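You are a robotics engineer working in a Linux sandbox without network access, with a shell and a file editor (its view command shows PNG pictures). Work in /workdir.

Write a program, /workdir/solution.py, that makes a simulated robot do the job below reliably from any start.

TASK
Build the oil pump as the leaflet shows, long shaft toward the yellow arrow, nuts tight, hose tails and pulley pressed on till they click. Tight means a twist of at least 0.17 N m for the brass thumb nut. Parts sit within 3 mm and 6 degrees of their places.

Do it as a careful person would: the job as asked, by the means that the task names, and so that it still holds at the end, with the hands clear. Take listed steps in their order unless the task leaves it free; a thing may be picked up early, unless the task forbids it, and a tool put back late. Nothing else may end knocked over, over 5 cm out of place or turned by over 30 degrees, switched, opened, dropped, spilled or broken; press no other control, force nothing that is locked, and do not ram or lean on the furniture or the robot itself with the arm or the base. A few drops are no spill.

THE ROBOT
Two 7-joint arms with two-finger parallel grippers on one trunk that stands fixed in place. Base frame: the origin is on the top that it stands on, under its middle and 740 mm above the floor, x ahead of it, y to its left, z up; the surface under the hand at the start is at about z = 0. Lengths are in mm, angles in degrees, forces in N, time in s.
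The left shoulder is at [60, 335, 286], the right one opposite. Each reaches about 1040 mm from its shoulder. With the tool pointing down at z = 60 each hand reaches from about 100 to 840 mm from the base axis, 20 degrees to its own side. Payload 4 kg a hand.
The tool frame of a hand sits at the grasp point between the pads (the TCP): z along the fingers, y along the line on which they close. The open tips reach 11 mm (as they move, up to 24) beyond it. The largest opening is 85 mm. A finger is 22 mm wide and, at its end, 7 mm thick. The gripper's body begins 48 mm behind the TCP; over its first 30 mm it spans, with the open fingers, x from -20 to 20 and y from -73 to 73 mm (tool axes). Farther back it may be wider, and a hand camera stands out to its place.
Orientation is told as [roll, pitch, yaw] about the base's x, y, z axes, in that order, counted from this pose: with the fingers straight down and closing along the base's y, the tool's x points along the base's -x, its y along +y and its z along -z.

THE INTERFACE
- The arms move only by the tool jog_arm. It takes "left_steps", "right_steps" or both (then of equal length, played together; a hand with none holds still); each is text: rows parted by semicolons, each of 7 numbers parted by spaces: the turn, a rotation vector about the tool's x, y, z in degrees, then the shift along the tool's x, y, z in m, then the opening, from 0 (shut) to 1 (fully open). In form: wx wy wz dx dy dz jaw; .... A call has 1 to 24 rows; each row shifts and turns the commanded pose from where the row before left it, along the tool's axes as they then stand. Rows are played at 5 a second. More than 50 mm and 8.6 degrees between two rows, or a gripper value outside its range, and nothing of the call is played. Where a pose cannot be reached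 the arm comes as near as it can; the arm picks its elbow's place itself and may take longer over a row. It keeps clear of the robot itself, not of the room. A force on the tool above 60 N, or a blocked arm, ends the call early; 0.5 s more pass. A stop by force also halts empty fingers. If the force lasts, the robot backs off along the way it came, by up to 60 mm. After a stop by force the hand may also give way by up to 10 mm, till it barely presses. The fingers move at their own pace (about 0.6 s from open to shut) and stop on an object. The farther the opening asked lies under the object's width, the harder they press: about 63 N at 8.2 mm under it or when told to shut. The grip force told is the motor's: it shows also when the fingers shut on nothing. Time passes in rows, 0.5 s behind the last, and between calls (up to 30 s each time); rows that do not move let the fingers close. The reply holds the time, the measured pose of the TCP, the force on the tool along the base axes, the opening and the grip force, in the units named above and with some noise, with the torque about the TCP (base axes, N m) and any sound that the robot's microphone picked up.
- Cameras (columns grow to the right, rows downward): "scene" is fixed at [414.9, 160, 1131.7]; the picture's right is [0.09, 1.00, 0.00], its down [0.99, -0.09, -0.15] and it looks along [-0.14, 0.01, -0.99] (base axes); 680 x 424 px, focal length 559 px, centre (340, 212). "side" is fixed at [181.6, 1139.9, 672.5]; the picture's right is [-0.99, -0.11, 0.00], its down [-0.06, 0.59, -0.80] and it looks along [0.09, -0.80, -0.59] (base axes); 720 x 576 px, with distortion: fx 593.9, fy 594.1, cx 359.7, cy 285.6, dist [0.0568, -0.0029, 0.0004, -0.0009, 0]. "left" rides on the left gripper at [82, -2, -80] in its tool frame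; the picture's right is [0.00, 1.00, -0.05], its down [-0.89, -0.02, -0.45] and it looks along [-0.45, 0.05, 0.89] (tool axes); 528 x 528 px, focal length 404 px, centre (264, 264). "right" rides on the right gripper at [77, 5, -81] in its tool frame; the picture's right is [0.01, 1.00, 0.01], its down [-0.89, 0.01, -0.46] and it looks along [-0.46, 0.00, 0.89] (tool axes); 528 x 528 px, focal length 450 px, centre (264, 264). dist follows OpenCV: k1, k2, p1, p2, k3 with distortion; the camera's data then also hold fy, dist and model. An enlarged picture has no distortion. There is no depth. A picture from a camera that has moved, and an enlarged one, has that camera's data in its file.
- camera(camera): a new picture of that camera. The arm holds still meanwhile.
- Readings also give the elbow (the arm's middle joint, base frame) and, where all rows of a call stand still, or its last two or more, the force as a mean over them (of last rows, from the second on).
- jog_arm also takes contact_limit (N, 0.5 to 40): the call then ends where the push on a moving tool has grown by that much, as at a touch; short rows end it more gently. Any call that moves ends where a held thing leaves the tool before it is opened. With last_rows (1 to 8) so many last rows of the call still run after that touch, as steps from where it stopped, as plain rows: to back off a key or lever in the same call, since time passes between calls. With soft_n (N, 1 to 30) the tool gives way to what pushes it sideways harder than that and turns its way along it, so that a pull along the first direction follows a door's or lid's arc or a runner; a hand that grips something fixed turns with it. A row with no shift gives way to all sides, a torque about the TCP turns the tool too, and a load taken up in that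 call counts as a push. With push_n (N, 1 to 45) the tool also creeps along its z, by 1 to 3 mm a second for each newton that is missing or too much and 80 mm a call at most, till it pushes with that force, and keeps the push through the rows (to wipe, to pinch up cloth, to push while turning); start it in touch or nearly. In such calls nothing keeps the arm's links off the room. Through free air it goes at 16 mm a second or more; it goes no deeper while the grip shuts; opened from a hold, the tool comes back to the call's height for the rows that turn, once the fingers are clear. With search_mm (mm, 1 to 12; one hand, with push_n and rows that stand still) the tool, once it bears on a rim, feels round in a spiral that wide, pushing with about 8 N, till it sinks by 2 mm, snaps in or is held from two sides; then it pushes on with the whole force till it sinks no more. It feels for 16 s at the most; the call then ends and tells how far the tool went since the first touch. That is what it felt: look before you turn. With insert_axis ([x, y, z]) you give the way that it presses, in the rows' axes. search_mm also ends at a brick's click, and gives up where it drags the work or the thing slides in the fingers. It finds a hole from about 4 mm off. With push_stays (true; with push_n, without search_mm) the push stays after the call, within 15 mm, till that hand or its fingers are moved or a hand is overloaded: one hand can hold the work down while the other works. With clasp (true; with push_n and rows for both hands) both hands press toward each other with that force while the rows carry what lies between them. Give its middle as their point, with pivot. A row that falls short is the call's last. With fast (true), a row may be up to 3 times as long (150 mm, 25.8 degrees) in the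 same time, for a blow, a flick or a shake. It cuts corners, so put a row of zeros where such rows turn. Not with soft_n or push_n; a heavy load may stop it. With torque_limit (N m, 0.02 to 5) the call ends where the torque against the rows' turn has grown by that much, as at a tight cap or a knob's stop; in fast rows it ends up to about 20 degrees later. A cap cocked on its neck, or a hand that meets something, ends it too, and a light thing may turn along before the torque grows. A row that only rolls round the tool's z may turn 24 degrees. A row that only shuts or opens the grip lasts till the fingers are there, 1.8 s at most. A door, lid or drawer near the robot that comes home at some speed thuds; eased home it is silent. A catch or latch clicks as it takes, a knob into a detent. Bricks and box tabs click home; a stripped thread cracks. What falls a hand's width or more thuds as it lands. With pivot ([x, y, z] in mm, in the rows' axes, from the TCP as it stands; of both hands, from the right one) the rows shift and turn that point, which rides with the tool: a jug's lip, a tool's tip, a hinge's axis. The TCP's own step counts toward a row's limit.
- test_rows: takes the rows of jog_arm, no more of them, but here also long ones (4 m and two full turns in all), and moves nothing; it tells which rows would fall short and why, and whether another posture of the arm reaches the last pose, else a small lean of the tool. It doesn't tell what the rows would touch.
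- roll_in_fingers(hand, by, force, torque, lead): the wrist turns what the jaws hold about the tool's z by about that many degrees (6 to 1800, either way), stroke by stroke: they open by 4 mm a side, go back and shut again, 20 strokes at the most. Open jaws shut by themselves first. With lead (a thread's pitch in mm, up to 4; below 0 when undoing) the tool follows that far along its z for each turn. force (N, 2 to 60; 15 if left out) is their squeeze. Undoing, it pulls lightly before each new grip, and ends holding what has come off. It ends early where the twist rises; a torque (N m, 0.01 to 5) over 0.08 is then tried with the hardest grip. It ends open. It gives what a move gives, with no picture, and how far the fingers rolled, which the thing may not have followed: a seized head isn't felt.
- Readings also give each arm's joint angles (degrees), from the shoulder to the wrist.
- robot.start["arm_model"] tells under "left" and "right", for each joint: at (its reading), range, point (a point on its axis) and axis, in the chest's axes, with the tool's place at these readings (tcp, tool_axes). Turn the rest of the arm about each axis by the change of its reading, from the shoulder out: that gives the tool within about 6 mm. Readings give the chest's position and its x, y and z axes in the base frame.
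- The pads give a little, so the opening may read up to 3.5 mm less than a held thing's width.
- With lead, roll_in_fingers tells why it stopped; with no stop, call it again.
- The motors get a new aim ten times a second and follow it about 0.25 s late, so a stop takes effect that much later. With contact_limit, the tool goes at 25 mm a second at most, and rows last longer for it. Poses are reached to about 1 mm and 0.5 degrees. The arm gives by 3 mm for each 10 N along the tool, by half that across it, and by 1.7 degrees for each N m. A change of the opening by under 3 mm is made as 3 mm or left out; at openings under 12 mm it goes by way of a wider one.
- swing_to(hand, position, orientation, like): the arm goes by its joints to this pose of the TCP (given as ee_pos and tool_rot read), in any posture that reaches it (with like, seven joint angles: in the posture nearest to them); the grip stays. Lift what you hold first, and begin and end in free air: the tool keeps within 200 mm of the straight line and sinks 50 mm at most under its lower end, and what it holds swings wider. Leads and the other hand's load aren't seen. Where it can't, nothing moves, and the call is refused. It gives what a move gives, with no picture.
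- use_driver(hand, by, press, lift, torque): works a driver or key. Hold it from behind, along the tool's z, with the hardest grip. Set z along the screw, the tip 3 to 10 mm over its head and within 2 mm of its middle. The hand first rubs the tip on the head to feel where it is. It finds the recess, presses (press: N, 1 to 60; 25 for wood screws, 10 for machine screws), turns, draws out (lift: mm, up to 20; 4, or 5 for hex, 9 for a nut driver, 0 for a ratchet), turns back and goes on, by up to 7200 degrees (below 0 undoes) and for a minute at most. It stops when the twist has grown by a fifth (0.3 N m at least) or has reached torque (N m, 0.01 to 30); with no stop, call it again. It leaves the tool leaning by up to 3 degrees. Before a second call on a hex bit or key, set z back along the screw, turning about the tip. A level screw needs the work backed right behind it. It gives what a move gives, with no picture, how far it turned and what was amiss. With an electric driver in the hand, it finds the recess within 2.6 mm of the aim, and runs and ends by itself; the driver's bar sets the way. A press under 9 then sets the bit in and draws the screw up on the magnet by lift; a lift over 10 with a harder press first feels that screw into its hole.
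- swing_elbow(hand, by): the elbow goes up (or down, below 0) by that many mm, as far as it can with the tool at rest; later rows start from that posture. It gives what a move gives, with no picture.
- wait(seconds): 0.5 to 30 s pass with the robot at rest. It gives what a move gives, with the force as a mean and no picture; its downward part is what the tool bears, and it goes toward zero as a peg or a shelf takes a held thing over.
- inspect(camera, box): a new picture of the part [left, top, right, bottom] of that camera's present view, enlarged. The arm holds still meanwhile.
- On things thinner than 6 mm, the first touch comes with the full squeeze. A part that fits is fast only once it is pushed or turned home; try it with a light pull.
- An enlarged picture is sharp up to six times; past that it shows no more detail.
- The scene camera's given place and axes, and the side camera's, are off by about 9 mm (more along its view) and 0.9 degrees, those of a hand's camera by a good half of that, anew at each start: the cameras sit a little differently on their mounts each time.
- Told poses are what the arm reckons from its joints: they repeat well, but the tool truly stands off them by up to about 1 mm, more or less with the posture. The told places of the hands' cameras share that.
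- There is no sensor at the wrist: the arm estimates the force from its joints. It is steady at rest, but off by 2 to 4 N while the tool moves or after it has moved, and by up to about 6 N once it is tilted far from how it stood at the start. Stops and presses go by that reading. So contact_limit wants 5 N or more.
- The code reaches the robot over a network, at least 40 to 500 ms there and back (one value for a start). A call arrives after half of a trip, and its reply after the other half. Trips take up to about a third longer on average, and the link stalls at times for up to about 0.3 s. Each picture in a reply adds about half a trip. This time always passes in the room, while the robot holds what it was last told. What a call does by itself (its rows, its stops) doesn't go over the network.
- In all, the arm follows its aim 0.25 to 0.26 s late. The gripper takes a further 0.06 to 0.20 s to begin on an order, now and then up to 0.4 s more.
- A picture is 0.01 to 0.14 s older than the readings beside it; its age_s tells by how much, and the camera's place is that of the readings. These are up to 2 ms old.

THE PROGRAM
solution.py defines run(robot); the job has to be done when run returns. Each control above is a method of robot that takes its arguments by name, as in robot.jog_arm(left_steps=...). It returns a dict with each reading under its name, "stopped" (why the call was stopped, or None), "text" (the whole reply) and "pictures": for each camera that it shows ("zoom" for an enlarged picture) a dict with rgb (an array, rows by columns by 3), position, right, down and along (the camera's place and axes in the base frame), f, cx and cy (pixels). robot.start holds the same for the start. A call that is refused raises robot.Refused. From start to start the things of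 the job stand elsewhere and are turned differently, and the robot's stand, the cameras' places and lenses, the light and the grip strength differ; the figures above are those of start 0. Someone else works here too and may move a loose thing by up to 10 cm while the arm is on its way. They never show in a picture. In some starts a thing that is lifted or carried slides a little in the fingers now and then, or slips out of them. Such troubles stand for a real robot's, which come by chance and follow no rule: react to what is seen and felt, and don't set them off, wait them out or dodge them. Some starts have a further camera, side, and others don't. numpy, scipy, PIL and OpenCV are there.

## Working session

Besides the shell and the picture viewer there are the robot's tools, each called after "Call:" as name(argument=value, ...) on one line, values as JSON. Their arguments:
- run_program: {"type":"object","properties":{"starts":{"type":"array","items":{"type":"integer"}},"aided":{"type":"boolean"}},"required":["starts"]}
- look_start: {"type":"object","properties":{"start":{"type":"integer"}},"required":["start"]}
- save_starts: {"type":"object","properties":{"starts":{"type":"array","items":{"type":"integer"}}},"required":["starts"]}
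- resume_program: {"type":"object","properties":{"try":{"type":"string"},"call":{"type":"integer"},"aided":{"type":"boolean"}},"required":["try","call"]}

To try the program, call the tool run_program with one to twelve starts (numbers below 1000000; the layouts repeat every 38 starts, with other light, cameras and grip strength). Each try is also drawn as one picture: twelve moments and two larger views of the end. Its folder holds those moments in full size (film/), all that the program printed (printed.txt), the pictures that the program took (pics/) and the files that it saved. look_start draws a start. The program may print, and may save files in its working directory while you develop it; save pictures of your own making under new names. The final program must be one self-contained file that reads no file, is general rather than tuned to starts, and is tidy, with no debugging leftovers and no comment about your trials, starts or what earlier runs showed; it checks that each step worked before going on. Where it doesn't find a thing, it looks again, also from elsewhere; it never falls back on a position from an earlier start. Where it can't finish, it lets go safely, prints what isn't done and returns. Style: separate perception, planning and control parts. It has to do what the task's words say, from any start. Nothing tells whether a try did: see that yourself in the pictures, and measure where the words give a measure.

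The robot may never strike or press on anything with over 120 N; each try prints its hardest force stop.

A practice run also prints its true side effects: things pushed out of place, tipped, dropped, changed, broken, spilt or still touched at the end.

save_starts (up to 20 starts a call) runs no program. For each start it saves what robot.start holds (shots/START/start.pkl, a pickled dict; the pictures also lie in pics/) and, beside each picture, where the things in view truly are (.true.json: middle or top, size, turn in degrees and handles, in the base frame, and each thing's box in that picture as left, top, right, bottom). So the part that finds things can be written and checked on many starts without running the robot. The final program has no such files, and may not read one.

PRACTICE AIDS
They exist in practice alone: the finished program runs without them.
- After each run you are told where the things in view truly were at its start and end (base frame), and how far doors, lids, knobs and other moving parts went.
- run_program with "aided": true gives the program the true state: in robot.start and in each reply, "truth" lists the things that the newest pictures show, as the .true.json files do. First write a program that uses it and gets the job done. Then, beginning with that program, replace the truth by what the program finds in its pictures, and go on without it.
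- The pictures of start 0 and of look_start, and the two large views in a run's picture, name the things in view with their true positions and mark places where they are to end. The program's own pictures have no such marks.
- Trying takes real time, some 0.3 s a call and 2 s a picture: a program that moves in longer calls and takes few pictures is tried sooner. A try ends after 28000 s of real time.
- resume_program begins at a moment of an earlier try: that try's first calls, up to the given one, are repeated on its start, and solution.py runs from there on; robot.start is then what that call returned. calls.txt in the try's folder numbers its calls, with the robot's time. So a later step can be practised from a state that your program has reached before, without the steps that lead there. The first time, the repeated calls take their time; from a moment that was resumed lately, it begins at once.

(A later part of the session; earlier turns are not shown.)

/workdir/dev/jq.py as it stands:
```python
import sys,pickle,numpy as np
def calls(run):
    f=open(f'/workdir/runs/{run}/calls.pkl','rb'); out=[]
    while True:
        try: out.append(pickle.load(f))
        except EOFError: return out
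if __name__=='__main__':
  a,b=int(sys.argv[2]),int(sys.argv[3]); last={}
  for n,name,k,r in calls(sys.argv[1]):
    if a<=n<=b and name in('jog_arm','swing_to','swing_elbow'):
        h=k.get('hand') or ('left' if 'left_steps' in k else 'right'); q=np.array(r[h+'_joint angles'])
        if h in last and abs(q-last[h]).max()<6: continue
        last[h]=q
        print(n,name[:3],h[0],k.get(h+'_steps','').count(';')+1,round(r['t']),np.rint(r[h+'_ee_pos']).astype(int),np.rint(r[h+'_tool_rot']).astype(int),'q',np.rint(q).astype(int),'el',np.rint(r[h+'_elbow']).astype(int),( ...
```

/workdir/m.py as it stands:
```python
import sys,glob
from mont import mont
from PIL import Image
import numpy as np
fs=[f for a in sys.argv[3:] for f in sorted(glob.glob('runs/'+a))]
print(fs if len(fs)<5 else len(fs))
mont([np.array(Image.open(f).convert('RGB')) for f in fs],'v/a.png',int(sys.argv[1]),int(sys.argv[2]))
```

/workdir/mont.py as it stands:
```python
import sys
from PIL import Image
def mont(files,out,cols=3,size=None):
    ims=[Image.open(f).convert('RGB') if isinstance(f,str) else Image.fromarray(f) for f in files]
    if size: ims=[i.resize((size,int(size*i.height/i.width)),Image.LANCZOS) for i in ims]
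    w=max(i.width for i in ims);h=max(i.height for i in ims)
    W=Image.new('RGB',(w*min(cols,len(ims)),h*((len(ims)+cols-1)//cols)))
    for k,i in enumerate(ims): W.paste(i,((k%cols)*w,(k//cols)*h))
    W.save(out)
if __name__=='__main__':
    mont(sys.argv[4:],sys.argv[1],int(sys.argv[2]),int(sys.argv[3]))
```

Call:
run_program(starts=[2,3,5,11,18,19,25,31], aided=true)

```text
start 2: the program ran to its end; ended at 1753 s after 767 calls; force stops 1, the hardest at 60 N; side effects: none; picture: runs/019_start2/film.png
truly, at the start (base frame, mm): gear case middle [239.0, 207.0, 1.0], turned 151.0 degrees; pump cover middle [424.0, 362.0, 4.0], turned 93.0 degrees; long shaft gear middle [372.0, -153.0, 33.0], turned 144.0 degrees; short shaft gear middle [126.0, 78.0, 13.0], turned 66.0 degrees; bronze bush middle [416.0, 32.0, -2.0], turned 84.0 degrees; dowel pin middle [230.0, -322.0, 17.0], turned 89.0 degrees; bronze bush middle [110.0, 271.0, -2.0], turned -133.0 degrees; dowel pin middle [228.0, -365.0, 17.0], turned 67.0 degrees; hose tail middle [124.0, -6.0, -1.0], turned -149.0 degrees; hose tail middle [316.0, -471.0, -1.0], turned -98.0 degrees; brass thumb nut middle [185.0, 448.0, 1.0], turned 118.0 degrees; brass thumb nut middle [416.0, -196.0, 1.0], turned -126.0 degrees; brass thumb nut middle [227.0, -95.0, 9.0], turned 122.0 degrees; brass thumb nut middle [210.0, 337.0, 1.0], turned 116.0 degrees; belt pulley middle [364.0, 204.0, -1.0], turned -104.0 degrees; oil pump leaflet middle [590.0, -14.0, 124.0], turned -81.0 degrees
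truly, at the end (base frame, mm): gear case middle [270.0, -24.0, 34.0], turned -90.0 degrees; pump cover middle [270.0, -24.0, 56.0], turned -90.0 degrees; long shaft gear middle [270.0, -7.0, 53.0], turned -171.0 degrees; short shaft gear middle [271.0, -42.0, 34.0], turned -63.0 degrees; bronze bush middle [270.0, -7.0, 17.0], turned -157.0 degrees; dowel pin middle [271.0, 26.0, 31.0], turned 29.0 degrees; bronze bush middle [271.0, -42.0, 17.0], turned -15.0 degrees; dowel pin middle [270.0, -74.0, 31.0], turned -21.0 degrees; hose tail middle [301.0, -25.0, 66.0], turned 60.0 degrees; hose tail middle [240.0, -24.0, 66.0], turned -163.0 degrees; brass thumb nut middle [238.0, -72.0, 63.0], turned 42.0 degrees; brass thumb nut middle [238.0, 24.0, 63.0], turned 155.0 degrees; brass thumb nut middle [303.0, 24.0, 63.0], turned -39.0 degrees; brass thumb nut middle [303.0, -72.0, 63.0], turned 53.0 degrees; belt pulley middle [270.0, -7.0, 91.0], turned -60.0 degrees; jerrycan cap middle [595.0, -593.0, 181.0], turned -29.0 degrees
Trying again: the gear case was not gripped.
Trying again: the left hand did not get where it was sent.
The oil pump is built.

start 3: the program ran to its end; ended at 1652 s after 734 calls; force stops 0; side effects: none; picture: runs/019_start3/film.png
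truly, at the start (base frame, mm): gear case middle [364.0, 624.0, 2.0], turned -133.0 degrees; pump cover middle [419.0, 250.0, 5.0], turned -127.0 degrees; long shaft gear middle [174.0, 158.0, 34.0], turned -123.0 degrees; short shaft gear middle [228.0, -10.0, 12.0], turned 166.0 degrees; bronze bush middle [446.0, -161.0, -1.0], turned 131.0 degrees; dowel pin middle [218.0, -189.0, 19.0], turned -96.0 degrees; bronze bush middle [393.0, 70.0, -1.0], turned 80.0 degrees; dowel pin middle [214.0, -233.0, 19.0], turned -96.0 degrees; hose tail middle [370.0, -17.0, 0.0], turned -163.0 degrees; hose tail middle [156.0, -49.0, 0.0], turned 94.0 degrees; brass thumb nut middle [97.0, 434.0, 2.0], turned -35.0 degrees; brass thumb nut middle [76.0, 169.0, 2.0], turned 13.0 degrees; brass thumb nut middle [268.0, 412.0, 2.0], turned 61.0 degrees; brass thumb nut middle [467.0, 398.0, 2.0], turned 124.0 degrees; belt pulley middle [354.0, -205.0, 0.0], turned -3.0 degrees; oil pump leaflet middle [630.0, 109.0, 133.0], turned -88.0 degrees
truly, at the end (base frame, mm): gear case middle [301.0, 107.0, 35.0], turned -97.0 degrees; pump cover middle [301.0, 107.0, 58.0], turned -97.0 degrees; long shaft gear middle [303.0, 125.0, 55.0], turned -11.0 degrees; bronze bush middle [299.0, 90.0, 18.0], turned -91.0 degrees; dowel pin middle [307.0, 158.0, 32.0], turned -88.0 degrees; bronze bush middle [303.0, 125.0, 18.0], turned 168.0 degrees; dowel pin middle [295.0, 57.0, 32.0], turned -87.0 degrees; hose tail middle [332.0, 104.0, 68.0], turned -67.0 degrees; hose tail middle [270.0, 111.0, 68.0], turned -52.0 degrees; brass thumb nut middle [262.0, 63.0, 66.0], turned 46.0 degrees; brass thumb nut middle [328.0, 55.0, 66.0], turned -159.0 degrees; brass thumb nut middle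 [339.0, 152.0, 66.0], turned 156.0 degrees; brass thumb nut middle [273.0, 160.0, 66.0], turned 53.0 degrees; belt pulley middle [303.0, 125.0, 94.0], turned 20.0 degrees
The oil pump is built.

start 5: the program ran to its end; ended at 1537 s after 713 calls; force stops 0; side effects: none; picture: runs/019_start5/film.png
truly, at the start (base frame, mm): gear case middle [70.0, -174.0, 8.0], turned -11.0 degrees; pump cover middle [132.0, 164.0, 11.0], turned 32.0 degrees; long shaft gear middle [475.0, -156.0, 40.0], turned -31.0 degrees; short shaft gear middle [677.0, -286.0, 20.0], turned 143.0 degrees; bronze bush middle [182.0, -226.0, 5.0], turned 140.0 degrees; dowel pin middle [675.0, -456.0, 24.0], turned -154.0 degrees; bronze bush middle [498.0, -533.0, 5.0], turned -32.0 degrees; dowel pin middle [713.0, -479.0, 24.0], turned -61.0 degrees; hose tail middle [751.0, -284.0, 6.0], turned -166.0 degrees; hose tail middle [798.0, -356.0, 6.0], turned 84.0 degrees; brass thumb nut middle [141.0, 17.0, 8.0], turned -10.0 degrees; brass thumb nut middle [281.0, -307.0, 8.0], turned 128.0 degrees; brass thumb nut middle [300.0, -364.0, 8.0], turned -87.0 degrees; brass thumb nut middle [323.0, -94.0, 8.0], turned 141.0 degrees; belt pulley middle [637.0, -235.0, 6.0], turned -174.0 degrees; oil pump leaflet middle [629.0, -15.0, 139.0], turned -36.0 degrees
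truly, at the end (base frame, mm): gear case middle [433.0, -242.0, 41.0], turned 142.0 degrees; pump cover middle [433.0, -242.0, 64.0], turned -39.0 degrees; long shaft gear middle [420.0, -231.0, 61.0], turned -39.0 degrees; short shaft gear middle [447.0, -253.0, 41.0], turned -164.0 degrees; bronze bush middle [447.0, -253.0, 24.0], turned 139.0 degrees; dowel pin middle [393.0, -210.0, 38.0], turned -132.0 degrees; bronze bush middle [419.0, -231.0, 24.0], turned 7.0 degrees; dowel pin middle [473.0, -274.0, 38.0], turned -100.0 degrees; hose tail middle [737.0, -392.0, 6.0], turned 49.0 degrees; hose tail middle [414.0, -266.0, 74.0], turned -83.0 degrees; brass thumb nut middle [492.0, -246.0, 71.0], turned 99.0 degrees; brass thumb nut middle [415.0, -186.0, 71.0], turned -157.0 degrees; brass thumb nut middle [451.0, -299.0, 71.0], turned 24.0 degrees; brass thumb nut middle [374.0, -238.0, 71.0], turned -108.0 degrees; belt pulley middle [637.0, -235.0, 6.0], turned -174.0 degrees; oil pump leaflet middle [629.0, -15.0, 139.0], turned -36.0 degrees
Trying again: the pump cover slipped out of the fingers.
Trying again: the hose tail slipped out of the fingers.
Trying again: no hose tail was within reach.
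Trying again: no hose tail was within reach.
Trying again: no hose tail was within reach.
Trying again: no hose tail was within reach.
Trying again: no hose tail was within reach.
Trying again: no hose tail was within reach.
Trying again: no hose tail was within reach.
Trying again: no hose tail was within reach.
Trying again: the hose tail was not gripped.
Trying again: no hose tail was within reach.
Stopped: no hose tail was within reach 2

start 11: the program ran to its end; ended at 2474 s after 1069 calls; force stops 0; side effects: none; picture: runs/019_start11/film.png
truly, at the start (base frame, mm): gear case middle [415.0, 270.0, 1.0], turned 88.0 degrees; pump cover middle [106.0, 173.0, 4.0], turned -177.0 degrees; long shaft gear middle [442.0, -15.0, 33.0], turned 46.0 degrees; short shaft gear middle [194.0, 47.0, 14.0], turned -95.0 degrees; bronze bush middle [440.0, 180.0, -2.0], turned -138.0 degrees; dowel pin middle [261.0, -304.0, 17.0], turned -14.0 degrees; bronze bush middle [264.0, -48.0, 6.0], turned -101.0 degrees; dowel pin middle [255.0, -346.0, 17.0], turned -107.0 degrees; hose tail middle [401.0, -205.0, 0.0], turned 55.0 degrees; hose tail middle [366.0, -114.0, 7.0], turned 175.0 degrees; brass thumb nut middle [263.0, 218.0, 2.0], turned 121.0 degrees; brass thumb nut middle [197.0, -59.0, 2.0], turned -135.0 degrees; brass thumb nut middle [378.0, -341.0, 2.0], turned 154.0 degrees; brass thumb nut middle [378.0, 148.0, 2.0], turned -69.0 degrees; belt pulley middle [137.0, -203.0, -1.0], turned 47.0 degrees; oil pump leaflet middle [636.0, 64.0, 122.0], turned -92.0 degrees
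truly, at the end (base frame, mm): gear case middle [317.0, -39.0, 33.0], turned 88.0 degrees; pump cover middle [317.0, -39.0, 55.0], turned -92.0 degrees; long shaft gear middle [317.0, -22.0, 52.0], turned 74.0 degrees; short shaft gear middle [316.0, -56.0, 33.0], turned -24.0 degrees; bronze bush middle [317.0, -22.0, 17.0], turned -10.0 degrees; dowel pin middle [319.0, 10.0, 30.0], turned -31.0 degrees; bronze bush middle [316.0, -56.0, 17.0], turned 12.0 degrees; dowel pin middle [315.0, -87.0, 30.0], turned -169.0 degrees; hose tail middle [401.0, -205.0, 0.0], turned 55.0 degrees; hose tail middle [366.0, -114.0, 7.0], turned 175.0 degrees; brass thumb nut middle [347.0, -87.0, 62.0], turned 147.0 degrees; brass thumb nut middle [460.0, 100.0, 3.0], turned -60.0 degrees; brass thumb nut middle [351.0, 7.0, 62.0], turned 10.0 degrees; brass thumb nut middle [287.0, 10.0, 62.0], turned -154.0 degrees; belt pulley middle [137.0, -203.0, -1.0], turned 47.0 degrees; small jerrycan middle [638.0, -572.0, 101.0], turned -14.0 degrees
Trying again: the pump cover slipped out of the fingers.
Trying again: the brass thumb nut slipped out of the fingers.
Trying again: no hand could bring the brass thumb nut to its place.
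Trying again: no hand could bring the brass thumb nut to its place.
Trying again: no hand could bring the brass thumb nut to its place.
Trying again: no hand could bring the brass thumb nut to its place.
Trying again: no hand could bring the brass thumb nut to its place.
Trying again: no hand could bring the brass thumb nut to its place.
Trying again: no hand could bring the brass thumb nut to its place.
Trying again: no hand could bring the brass thumb nut to its place.
Trying again: no hand could bring the brass thumb nut to its place.
Trying again: no hand could bring the brass thumb nut to its place.
Stopped: no hand could bring the brass thumb nut to its place 4

start 18: the program ran to its end; ended at 2108 s after 1009 calls; force stops 0; side effects: none; picture: runs/019_start18/film.png
truly, at the start (base frame, mm): gear case middle [353.0, -232.0, 1.0], turned 44.0 degrees; pump cover middle [162.0, 138.0, 4.0], turned 141.0 degrees; long shaft gear middle [662.0, -180.0, 33.0], turned 83.0 degrees; short shaft gear middle [565.0, -11.0, 14.0], turned 124.0 degrees; bronze bush middle [487.0, 87.0, -2.0], turned 155.0 degrees; dowel pin middle [767.0, -121.0, 17.0], turned -6.0 degrees; bronze bush middle [768.0, -283.0, -2.0], turned -9.0 degrees; dowel pin middle [809.0, -126.0, 17.0], turned -6.0 degrees; hose tail middle [699.0, 70.0, 0.0], turned 72.0 degrees; hose tail middle [455.0, -219.0, 0.0], turned 73.0 degrees; brass thumb nut middle [268.0, -78.0, 2.0], turned 109.0 degrees; brass thumb nut middle [269.0, 72.0, 2.0], turned -67.0 degrees; brass thumb nut middle [50.0, -115.0, 2.0], turned 158.0 degrees; brass thumb nut middle [221.0, -224.0, 2.0], turned 127.0 degrees; belt pulley middle [865.0, -310.0, -1.0], turned -46.0 degrees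; oil pump leaflet middle [526.0, 231.0, 119.0], turned -9.0 degrees
truly, at the end (base frame, mm): gear case middle [475.0, -70.0, 34.0], turned -6.0 degrees; pump cover middle [476.0, -70.0, 55.0], turned -6.0 degrees; long shaft gear middle [458.0, -68.0, 52.0], turned 164.0 degrees; short shaft gear middle [493.0, -72.0, 33.0], turned 129.0 degrees; bronze bush middle [493.0, -72.0, 17.0], turned -66.0 degrees; dowel pin middle [427.0, -64.0, 31.0], turned -58.0 degrees; bronze bush middle [459.0, -68.0, 17.0], turned 52.0 degrees; dowel pin middle [524.0, -75.0, 31.0], turned 18.0 degrees; hose tail middle [479.0, -40.0, 65.0], turned 99.0 degrees; hose tail middle [472.0, -100.0, 65.0], turned -173.0 degrees; brass thumb nut middle [519.0, -107.0, 63.0], turned -131.0 degrees; brass thumb nut middle [425.0, -96.0, 63.0], turned 153.0 degrees; brass thumb nut middle [432.0, -33.0, 63.0], turned -45.0 degrees; brass thumb nut middle [526.0, -43.0, 63.0], turned 75.0 degrees; belt pulley middle [458.0, -68.0, 90.0], turned -82.0 degrees; oil pump leaflet middle [526.0, 231.0, 119.0], turned -9.0 degrees
Trying again: no dowel pin was found.
Trying again: no dowel pin was found.
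Trying again: the brass thumb nut slipped out of the fingers.
The oil pump is built.

start 19: the program ran to its end; ended at 1508 s after 625 calls; force stops 0; side effects: none; picture: runs/019_start19/film.png
truly, at the start (base frame, mm): gear case middle [227.0, 182.0, 2.0], turned 18.0 degrees; pump cover middle [441.0, -3.0, 5.0], turned 1.0 degrees; long shaft gear middle [306.0, -147.0, 41.0], turned 78.0 degrees; short shaft gear middle [197.0, -211.0, 14.0], turned 2.0 degrees; bronze bush middle [322.0, -295.0, 7.0], turned -46.0 degrees; dowel pin middle [268.0, -519.0, 18.0], turned -7.0 degrees; bronze bush middle [372.0, 128.0, -1.0], turned 101.0 degrees; dowel pin middle [259.0, -560.0, 18.0], turned 152.0 degrees; hose tail middle [290.0, 44.0, 1.0], turned -78.0 degrees; hose tail middle [179.0, -271.0, 1.0], turned 132.0 degrees; brass thumb nut middle [260.0, -291.0, 3.0], turned 44.0 degrees; brass thumb nut middle [469.0, -304.0, 3.0], turned -21.0 degrees; brass thumb nut middle [394.0, 196.0, 3.0], turned 105.0 degrees; brass thumb nut middle [398.0, -150.0, 3.0], turned -81.0 degrees; belt pulley middle [457.0, -426.0, 0.0], turned -109.0 degrees; oil pump leaflet middle [621.0, -282.0, 116.0], turned -88.0 degrees
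truly, at the end (base frame, mm): gear case middle [329.0, -226.0, 34.0], turned 93.0 degrees; pump cover middle [329.0, -226.0, 56.0], turned -87.0 degrees; long shaft gear middle [328.0, -209.0, 53.0], turned 97.0 degrees; short shaft gear middle [330.0, -243.0, 34.0], turned -36.0 degrees; bronze bush middle [330.0, -243.0, 18.0], turned -14.0 degrees; dowel pin middle [332.0, -274.0, 31.0], turned -19.0 degrees; bronze bush middle [328.0, -209.0, 18.0], turned 151.0 degrees; dowel pin middle [326.0, -177.0, 31.0], turned -176.0 degrees; hose tail middle [299.0, -228.0, 66.0], turned 169.0 degrees; hose tail middle [359.0, -224.0, 66.0], turned -72.0 degrees; brass thumb nut middle [358.0, -177.0, 63.0], turned 26.0 degrees; brass thumb nut middle [300.0, -274.0, 63.0], turned -107.0 degrees; brass thumb nut middle [364.0, -270.0, 63.0], turned -155.0 degrees; brass thumb nut middle [295.0, -181.0, 63.0], turned 65.0 degrees; belt pulley middle [328.0, -209.0, 90.0], turned 14.0 degrees; parts block middle [300.0, -484.0, 1.0], turned -103.0 degrees
The oil pump is built.

start 25: the program ran to its end; ended at 1432 s after 636 calls; force stops 0; side effects: none; picture: runs/019_start25/film.png
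truly, at the start (base frame, mm): gear case middle [66.0, 149.0, 7.0], turned -20.0 degrees; pump cover middle [347.0, 273.0, 10.0], turned -100.0 degrees; long shaft gear middle [406.0, -59.0, 39.0], turned -157.0 degrees; short shaft gear middle [344.0, 67.0, 19.0], turned 155.0 degrees; bronze bush middle [159.0, 134.0, 4.0], turned 124.0 degrees; dowel pin middle [238.0, -253.0, 23.0], turned -46.0 degrees; bronze bush middle [262.0, 510.0, 4.0], turned -113.0 degrees; dowel pin middle [236.0, -297.0, 23.0], turned -114.0 degrees; hose tail middle [79.0, -51.0, 5.0], turned -86.0 degrees; hose tail middle [331.0, -10.0, 13.0], turned 159.0 degrees; brass thumb nut middle [244.0, 338.0, 7.0], turned 31.0 degrees; brass thumb nut middle [382.0, 177.0, 7.0], turned 23.0 degrees; brass thumb nut middle [235.0, 405.0, 7.0], turned -122.0 degrees; brass thumb nut middle [407.0, -265.0, 7.0], turned -125.0 degrees; belt pulley middle [187.0, -397.0, 5.0], turned -108.0 degrees; oil pump leaflet middle [602.0, -22.0, 126.0], turned -69.0 degrees
truly, at the end (base frame, mm): gear case middle [279.0, 60.0, 40.0], turned 93.0 degrees; pump cover middle [279.0, 60.0, 62.0], turned -87.0 degrees; long shaft gear middle [278.0, 77.0, 59.0], turned -169.0 degrees; short shaft gear middle [280.0, 43.0, 40.0], turned -166.0 degrees; bronze bush middle [278.0, 77.0, 23.0], turned -172.0 degrees; dowel pin middle [276.0, 110.0, 37.0], turned -58.0 degrees; bronze bush middle [280.0, 43.0, 23.0], turned 79.0 degrees; dowel pin middle [282.0, 10.0, 37.0], turned -126.0 degrees; hose tail middle [248.0, 58.0, 72.0], turned -41.0 degrees; hose tail middle [310.0, 62.0, 72.0], turned 48.0 degrees; brass thumb nut middle [309.0, 110.0, 69.0], turned -172.0 degrees; brass thumb nut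 middle [244.0, 106.0, 69.0], turned -112.0 degrees; brass thumb nut middle [249.0, 10.0, 69.0], turned 18.0 degrees; brass thumb nut middle [314.0, 14.0, 69.0], turned 70.0 degrees; belt pulley middle [278.0, 77.0, 97.0], turned -179.0 degrees
The oil pump is built.

start 31: the program ran to its end; ended at 537 s after 290 calls; force stops 0; side effects: none; picture: runs/019_start31/film.png
truly, at the start (base frame, mm): gear case middle [287.0, 96.0, 6.0], turned -157.0 degrees; pump cover middle [399.0, -41.0, 8.0], turned 9.0 degrees; long shaft gear middle [71.0, -434.0, 36.0], turned -87.0 degrees; short shaft gear middle [333.0, -274.0, 18.0], turned -180.0 degrees; bronze bush middle [392.0, -203.0, 3.0], turned 21.0 degrees; dowel pin middle [229.0, -513.0, 21.0], turned -26.0 degrees; bronze bush middle [250.0, 252.0, 3.0], turned -176.0 degrees; dowel pin middle [221.0, -554.0, 21.0], turned -84.0 degrees; hose tail middle [377.0, -554.0, 4.0], turned -82.0 degrees; hose tail middle [416.0, -281.0, 4.0], turned 11.0 degrees; brass thumb nut middle [129.0, 64.0, 6.0], turned 85.0 degrees; brass thumb nut middle [364.0, -498.0, 6.0], turned -125.0 degrees; brass thumb nut middle [89.0, -108.0, 6.0], turned 128.0 degrees; brass thumb nut middle [384.0, -332.0, 6.0], turned -91.0 degrees; belt pulley middle [396.0, -407.0, 4.0], turned -118.0 degrees; small jerrycan middle [590.0, -862.0, 106.0], turned -22.0 degrees
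truly, at the end (base frame, mm): gear case middle [275.0, -221.0, 37.0], turned -95.0 degrees; pump cover middle [399.0, -41.0, 8.0], turned 9.0 degrees; long shaft gear middle [222.0, -431.0, 19.0], turned -101.0 degrees; short shaft gear middle [333.0, -274.0, 18.0], turned -180.0 degrees; bronze bush middle [276.0, -205.0, 21.0], turned 64.0 degrees; dowel pin middle [271.0, -269.0, 34.0], turned 27.0 degrees; bronze bush middle [273.0, -238.0, 21.0], turned -120.0 degrees; dowel pin middle [279.0, -173.0, 34.0], turned 31.0 degrees; hose tail middle [377.0, -554.0, 4.0], turned -82.0 degrees; hose tail middle [416.0, -281.0, 4.0], turned 11.0 degrees; brass thumb nut middle [129.0, 64.0, 6.0], turned 85.0 degrees; brass thumb nut middle [364.0, -498.0, 6.0], turned -125.0 degrees; brass thumb nut middle [89.0, -108.0, 6.0], turned 128.0 degrees; brass thumb nut middle [384.0, -332.0, 6.0], turned -91.0 degrees; belt pulley middle [396.0, -407.0, 4.0], turned -118.0 degrees; parts block middle [261.0, -477.0, 5.0], turned -102.0 degrees
Trying again: the long shaft gear slipped out of the fingers.
Trying again: no long shaft gear was within reach.
Trying again: no long shaft gear was within reach.
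Trying again: no long shaft gear was within reach.
Trying again: no long shaft gear was within reach.
Trying again: no long shaft gear was within reach.
Trying again: no long shaft gear was within reach.
Trying again: no long shaft gear was within reach.
Trying again: no long shaft gear was within reach.
Trying again: no long shaft gear was within reach.
Stopped: no long shaft gear was within reach 10
```

```bash
cd /workdir && cat hl.sh; cd dev; python3 audit.py 019_start{2,3,5,11,18,19,25,31} | cut -c1-700; cd ..; ./hl.sh 019_start31 200 | tail -42 | cut -c1-200
```

```text
#!/bin/bash
# high-level log lines
grep '^[0-9]* #' runs/$1/log.txt | grep -v '^[0-9]* #[0-9]*    ' | grep -v -e HOOK -e ' found ' | cut -d' ' -f2- | tr -s ' ' | sed -e 's/\[ /[/g' -e 's/ \]/]/g' -e 's/score/s/' | cut -c1-${2:-150}
019_start2 calls 767 Fmax 37 q3 39 snaps 3 nuts ['..........sT0.28T0.28', '..........sT0.28T0.28', '..........sxsT0.28T0.28', '............sT0.28T0.28']
   odd [(695, ' row 8 (row 8: joint 4 at its end (1 is at the shoulder); short by 21.0 mm and 2.0 degrees)'), (762, 'stopped in row 2 (right hand): the force on the tool passed its limit ')]
   #220 gear case was not gripped. | #537 put down | #626 put down | #648 REFUSED swing_to it found no way there; nothing | #675 put down | #694 REFUSED swing_to it found no way there; nothing | #695 left hand did not get where it was sent. | #695 put down | #714 REFUSED swing_to it found no way there; nothing
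   felt ['0.5', '-0.3', '-0.1', '-0.2', '0.2'] low []
019_start3 calls 734 Fmax 36 q3 40 snaps 3 nuts ['...........sT0.28T0.28', '...........sT0.28T0.28', 'sx.............sT0.28T0.28', '............sT0.28T0.28']
   odd []
   #433 put down | #534 put down | #623 put down | #670 put down
   felt ['0.9', '-0.2', '-0.0', '-0.1'] low []
019_start5 calls 713 Fmax 44 q3 38 snaps 1 nuts ['...........sT0.28T0.28', '...........sT0.28T0.28', '...........sT0.28T0.28', '...........sT0.28T0.28']
   odd [(255, 'stopped (right hand): the held thing left the tool; the commanded pose'), (255, 'F8 M0.8'), (594, 'stopped in row 5 (right hand): the held thing left the tool; the comma')]
   #256 pump cover slipped out of the fingers. | #506 put down | #595 hose tail slipped out of the fingers. | #610 put down | #637 PRINT Trying again: no hose tail was within reach. | #644 PRINT Trying again: no hose tail was within reach. | #653 PRINT Trying again: no hose tail was within reach. | #660 PRINT Trying again: no hose tail was within reach. | #669 PRINT Trying again: no hose tail was within reach. | #676 PRINT Trying again: no hose tail was within reach. | #683 PRINT Trying again: no hose tail was within reach. | #690 PRINT Trying again: no hose tail was within reach. | #703 hose tail was not gripped. | #710 PRINT Trying again: no hose tail was within reach. | #710 PRINT Stopped
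   felt ['-0.2', '0.2', '-0.1', '-0.1'] low []
019_start11 calls 1069 Fmax 43 q3 39 snaps 0 nuts ['............sT0.28T0.28', '.........sT0.28T0.28', '..........sT0.28T0.28']
   odd [(251, 'stopped in row 6 (right hand): the held thing left the tool; the comma'), (363, 'stopped in row 4 (left hand): the held thing left the tool; the comman')]
   #252 pump cover slipped out of the fingers. | #364 brass thumb nut slipped out of the fingers. | #532 put down | #545 put down | #560 put down | #573 PRINT Trying again: no hand could bring the brass thumb nut to its place. | #573 put down | #587 put down | #601 put down | #615 put down | #629 PRINT Trying again: no hand could bring the brass thumb nut to its place. | #629 put down | #642 put down | #656 put down | #670 put down | #684 PRINT Trying again: no hand could bring the brass thumb nut to its place. | #684 put down | #697 put down | #711 put down | #725 put down | #739 PRINT Trying again: no hand could bring the brass thumb nut to its place. | #739 put down | #752 put down | #766
   felt ['0.8', '-0.3', '-0.0', '-0.4'] low []
019_start18 calls 1009 Fmax 40 q3 38 snaps 3 nuts ['...........sT0.28xsT0.28T0.28', '...........sT0.28T0.28', '...........sT0.28T0.28', '...........sT0.28x.sT0.28xsT0.28xsT0.25T0.25']
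   odd [(114, " row 12 (row 12: the arm would meet the robot's body; short by 9.0 mm and 4.0 degrees)"), (214, 'F37 M1.7'), (249, " row 8 (row 8: the arm would meet the robot's body; short by 9.0 mm and 3.0 degrees)"), (288, 'F40 M2.3'), (357, ' row 5 (row 5: joint 4 at its end (1 is at the shoulder); short by 32.0 mm and 0.0 degrees)'), (614, 'stopped in row 4 (left hand): the held thing left the tool; the comman')]
   #113 REFUSED swing_to it found no way there; nothing | #265 PRINT Trying again: no dowel pin was found. | #369 PRINT Trying again: no dowel pin was found. | #615 brass thumb nut slipped out of the fingers. | #774 put down | #884 put down | #936 put down
   felt ['-0.2', '-0.5', '-0.2', '-0.2', '0.2', '0.0'] low []
019_start19 calls 625 Fmax 47 q3 38 snaps 3 nuts ['.........sT0.28T0.28', '.........sT0.28T0.28', '.........sT0.28T0.28', '..........sT0.28T0.28']
   odd []
   #568 put down
   felt ['-0.1', '0.2', '0.0', '-0.1'] low [(614, 'pump', 0.383), (622, 'pump', 0.334)]
019_start25 calls 636 Fmax 35 q3 38 snaps 3 nuts ['.........sT0.28T0.28', '.........sT0.28T0.28', '.........sT0.28T0.28', '..........sT0.28T0.28']
   odd []
   #451 put down | #532 put down | #574 put down | #595 REFUSED swing_to it found no way there; nothing
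   felt ['0.7', '0.9', '0.0', '0.0'] low []
019_start31 calls 290 Fmax 49 q3 25 snaps 0 nuts []
   odd [(223, 'stopped in row 8 (right hand): the held thing left the tool; the comma')]
   #224 long shaft gear slipped out of the fingers. | #231 PRINT Trying again: no long shaft gear was within reach. | #238 PRINT Trying again: no long shaft gear was within reach. | #247 PRINT Trying again: no long shaft gear was within reach. | #254 PRINT Trying again: no long shaft gear was within reach. | #261 PRINT Trying again: no long shaft gear was within reach. | #268 PRINT Trying again: no long shaft gear was within reach. | #275 PRINT Trying again: no long shaft gear was within reach. | #282 PRINT Trying again: no long shaft gear was within reach. | #289 PRINT Trying again: no long shaft gear was within reach. | #289 PRINT Stopped: no long shaft gear was within reach 10
   felt ['-0.2', '-0.3', '-0.1', '-0.1'] low []
#141 pump [-0.26 0.48 0.08] s 0.763
#153 lowered True [51.67 0.64 -14.65]
#156 pump [-0.29 -0.21 -0.01] s 0.803
#156 seated dowel [0.13 0.03 0.62] [-0.05 0.35 -0.02] s 0.806
#160 felt rise -0.137
#160 ===== dowel (-52, 0)
#160 chosen right cost 46.603 direct True open 23.261 width 9.261 tilt 15.0 [230.53 -513.35 20.28]
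#164 recognise dowel -> dowel [-1.82 0.85 0.01] ang 0.008 tilt 0.0 s 0.92
#168 held False [-0.3 -0.05 -0.14] [-0.13 0.37 1.28] s 0.613
#168 held False [-0.14 0.06 0.14] [-0.13 0.33 1.3] s 0.618
#171 held True [0.1 -0.34 -0.37] [0.17 0.87 -1.73] s 0.737
#173 pump [-0.04 0.7 0.08] s 0.788
#186 lowered True [-52.13 0.84 -13.69]
#189 pump [0.18 -0.19 0.03] s 0.855
#189 seated dowel [0.01 -0.02 0.25] [-0.03 0.37 -0.02] s 0.815
#197 felt rise -0.137
#197 ===== case (0, 0)
#197 chosen left cost 24.986 direct True open 35.392 width 21.392 tilt 0.005 [288.52 95.46 5.72]
#199 recognise case -> case [-1.51 0.31 -0.11] ang 0.006 tilt 0.009 s 0.893
#203 held False [-0.45 -0.43 0.03] [-0.19 0.37 -0.02] s 0.876
#203 held False [0.1 0.03 0.01] [-0.19 0.37 -0.17] s 0.876
#206 held True [0.25 0.01 0.2] [0.13 -0.01 0.08] s 0.871
#208 pump [0.06 0.12 0.03] s 0.88
#210 lowered True [-0.34 0.1 0.57]
#214 pump [-0.08 -0.22 -0.02] s 0.799
#214 seated case [-0.05 -0.11 0.58] [-0.22 -0.1 0.11] s 0.934
#214 ===== long gear (18, 0)
#214 chosen right cost 59.021 direct True open 25.113 width 11.113 tilt 29.999 [71.38 -433.69 36.33]
#217 recognise long gear -> long gear [-0.57 0.5 0.06] ang 0.052 tilt 0.004 s 0.727
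#221 held False [0.25 0.75 -1.45] [0.23 0.4 -0.19] s 0.735
#221 held False [1.05 -0.09 -1.64] [0.52 0.38 0.26] s 0.728
#224 PRINT Trying again: the long shaft gear slipped out of the fingers.
#231 PRINT Trying again: no long shaft gear was within reach.
#238 PRINT Trying again: no long shaft gear was within reach.
#247 PRINT Trying again: no long shaft gear was within reach.
#254 PRINT Trying again: no long shaft gear was within reach.
#261 PRINT Trying again: no long shaft gear was within reach.
#268 PRINT Trying again: no long shaft gear was within reach.
#275 PRINT Trying again: no long shaft gear was within reach.
#282 PRINT Trying again: no long shaft gear was within reach.
#289 PRINT Trying again: no long shaft gear was within reach.
#289 PRINT Stopped: no long shaft gear was within reach 10
```

```bash
cd /workdir && ls runs/019_start31/d2*watch* | head -3; ls runs/019_start5/d6*watch* | head -4;  python3 m.py 3 530 '019_start31/d231_watch*' '019_start5/d637_watch*' '019_start11/d5[2-4]*_nut_*' ; ./hl.sh 019_start11 150 | sed -n '/^#5[1-7][0-9] /p' | head -40; ./hl.sh 019_start5 150 | sed -n '/^#59[0-9] \|^#6[0-3][0-9] \|^#69[0-9] \|^#70/p'
```

```text
runs/019_start31/d231_watch.jpg
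runs/019_start31/d238_watch.jpg
runs/019_start31/d247_watch.jpg
runs/019_start5/d602_watch.jpg
runs/019_start5/d644_watch.jpg
runs/019_start5/d653_watch.jpg
runs/019_start5/d660_watch.jpg
8
#521 pump [0.27 -0.34 0.03] s 0.614
#521 seated nut [-0.06 -0.03 0.96] [0.02 -0.17 -0.01] s 0.858
#521 ===== nut (-50, 34)
#521 chosen left cost 710.69 direct False open 37.562 width 23.562 tilt 17.875 [-2.32 -178.44 4.]
#527 recognise nut -> nut [-0.1 -0.06 -0.] ang 1.764 tilt 90.035 s 0.692
#531 held False [-0.03 -0.13 -0.15] [0. -0.1 -0.11] s 0.648
#532 put down
#534 held True [-0.18 0.38 -0.11] [-0.02 -0. 0.06] s 0.675
#538 chosen left cost 586.861 direct False open 37.562 width 23.562 tilt 0.0 [470. 0. 3.36]
#540 recognise nut -> nut [0.13 1.53 -0.] ang 0.179 tilt 89.826 s 0.681
#544 held False [-0.22 -0.83 0.45] [-0.01 -0.41 -0.39] s 0.643
#545 put down
#547 held True [-0.44 -0.1 -0.33] [-0. -0.01 0.1] s 0.674
#551 chosen left cost 583.976 direct False open 37.562 width 23.562 tilt 0.0 [460. 100. 3.36]
#555 recognise nut -> nut [1.07 0.19 0.] ang 0.22 tilt 89.916 s 0.681
#559 held False [-0.11 -0.07 0.36] [-0. -0.37 -0.28] s 0.652
#560 put down
#562 held True [-0.3 -0.12 -1.72] [-0. -3.19 -0.57] s 0.671
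#566 chosen left cost 583.544 direct False open 37.562 width 23.562 tilt 0.0 [460. 100. 3.35]
#568 recognise nut -> nut [0.02 0.12 -0.] ang 0.533 tilt 89.841 s 0.689
#572 held False [-0.9 -0.05 0.25] [-0. -0.21 0.34] s 0.638
#573 PRINT Trying again: no hand could bring the brass thumb nut to its place.
#573 put down
#575 held True [0.11 0.08 0.08] [-0. -0.01 -0.09] s 0.667
#592 held False [0.01 0.4 -0.26] [-0.22 0.03 0.28] s 0.682
#595 PRINT Trying again: the hose tail slipped out of the fingers.
#602 chosen right cost 151.84 direct False open 26.674 width 12.674 tilt 10.184 [798.39 -355.42 6.02]
#605 recognise hose tail -> hose tail [-0.47 -0.02 0.] ang 1.006 tilt 95.8 s 0.776
#609 held False [0.02 0.13 -0.43] [-0.14 0.2 0.07] s 0.756
#610 put down
#612 held True [-0.26 -0.07 -0.16] [-0.27 -0.02 -0.03] s 0.767
#616 chosen right cost 92.887 direct True open 26.674 width 12.674 tilt 36.0 [500. -570. 6.41]
#618 recognise hose tail -> hose tail [-1.24 0.66 0.] ang 5.25 tilt 96.246 s 0.742
#622 held False [-0.06 0.16 0.29] [0.34 -0.33 -2.04] s 0.713
#625 held True [-0.15 0.01 -0.1] [0.1 -0.01 0.14] s 0.648
#627 pump [-0.28 -0.25 1.66] s 0.465
#634 lowered True [1.27 31.03 22.01]
#637 pump [0.18 0.16 0.18] s 0.515
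#637 seated hose tail [0.02 0.05 0.1] [-0.07 0.04 -0.24] s 0.642
#637 ===== hose tail (0, -32)
#637 PRINT Trying again: no hose tail was within reach.
#690 PRINT Trying again: no hose tail was within reach.
#697 chosen right cost 121.585 direct False open 26.674 width 12.674 tilt 9.158 [737.13 -391.7 6.02]
#699 recognise hose tail -> hose tail [-0.26 0.11 0.] ang 0.791 tilt 95.951 s 0.712
#703 PRINT Trying again: the hose tail was not gripped.
```

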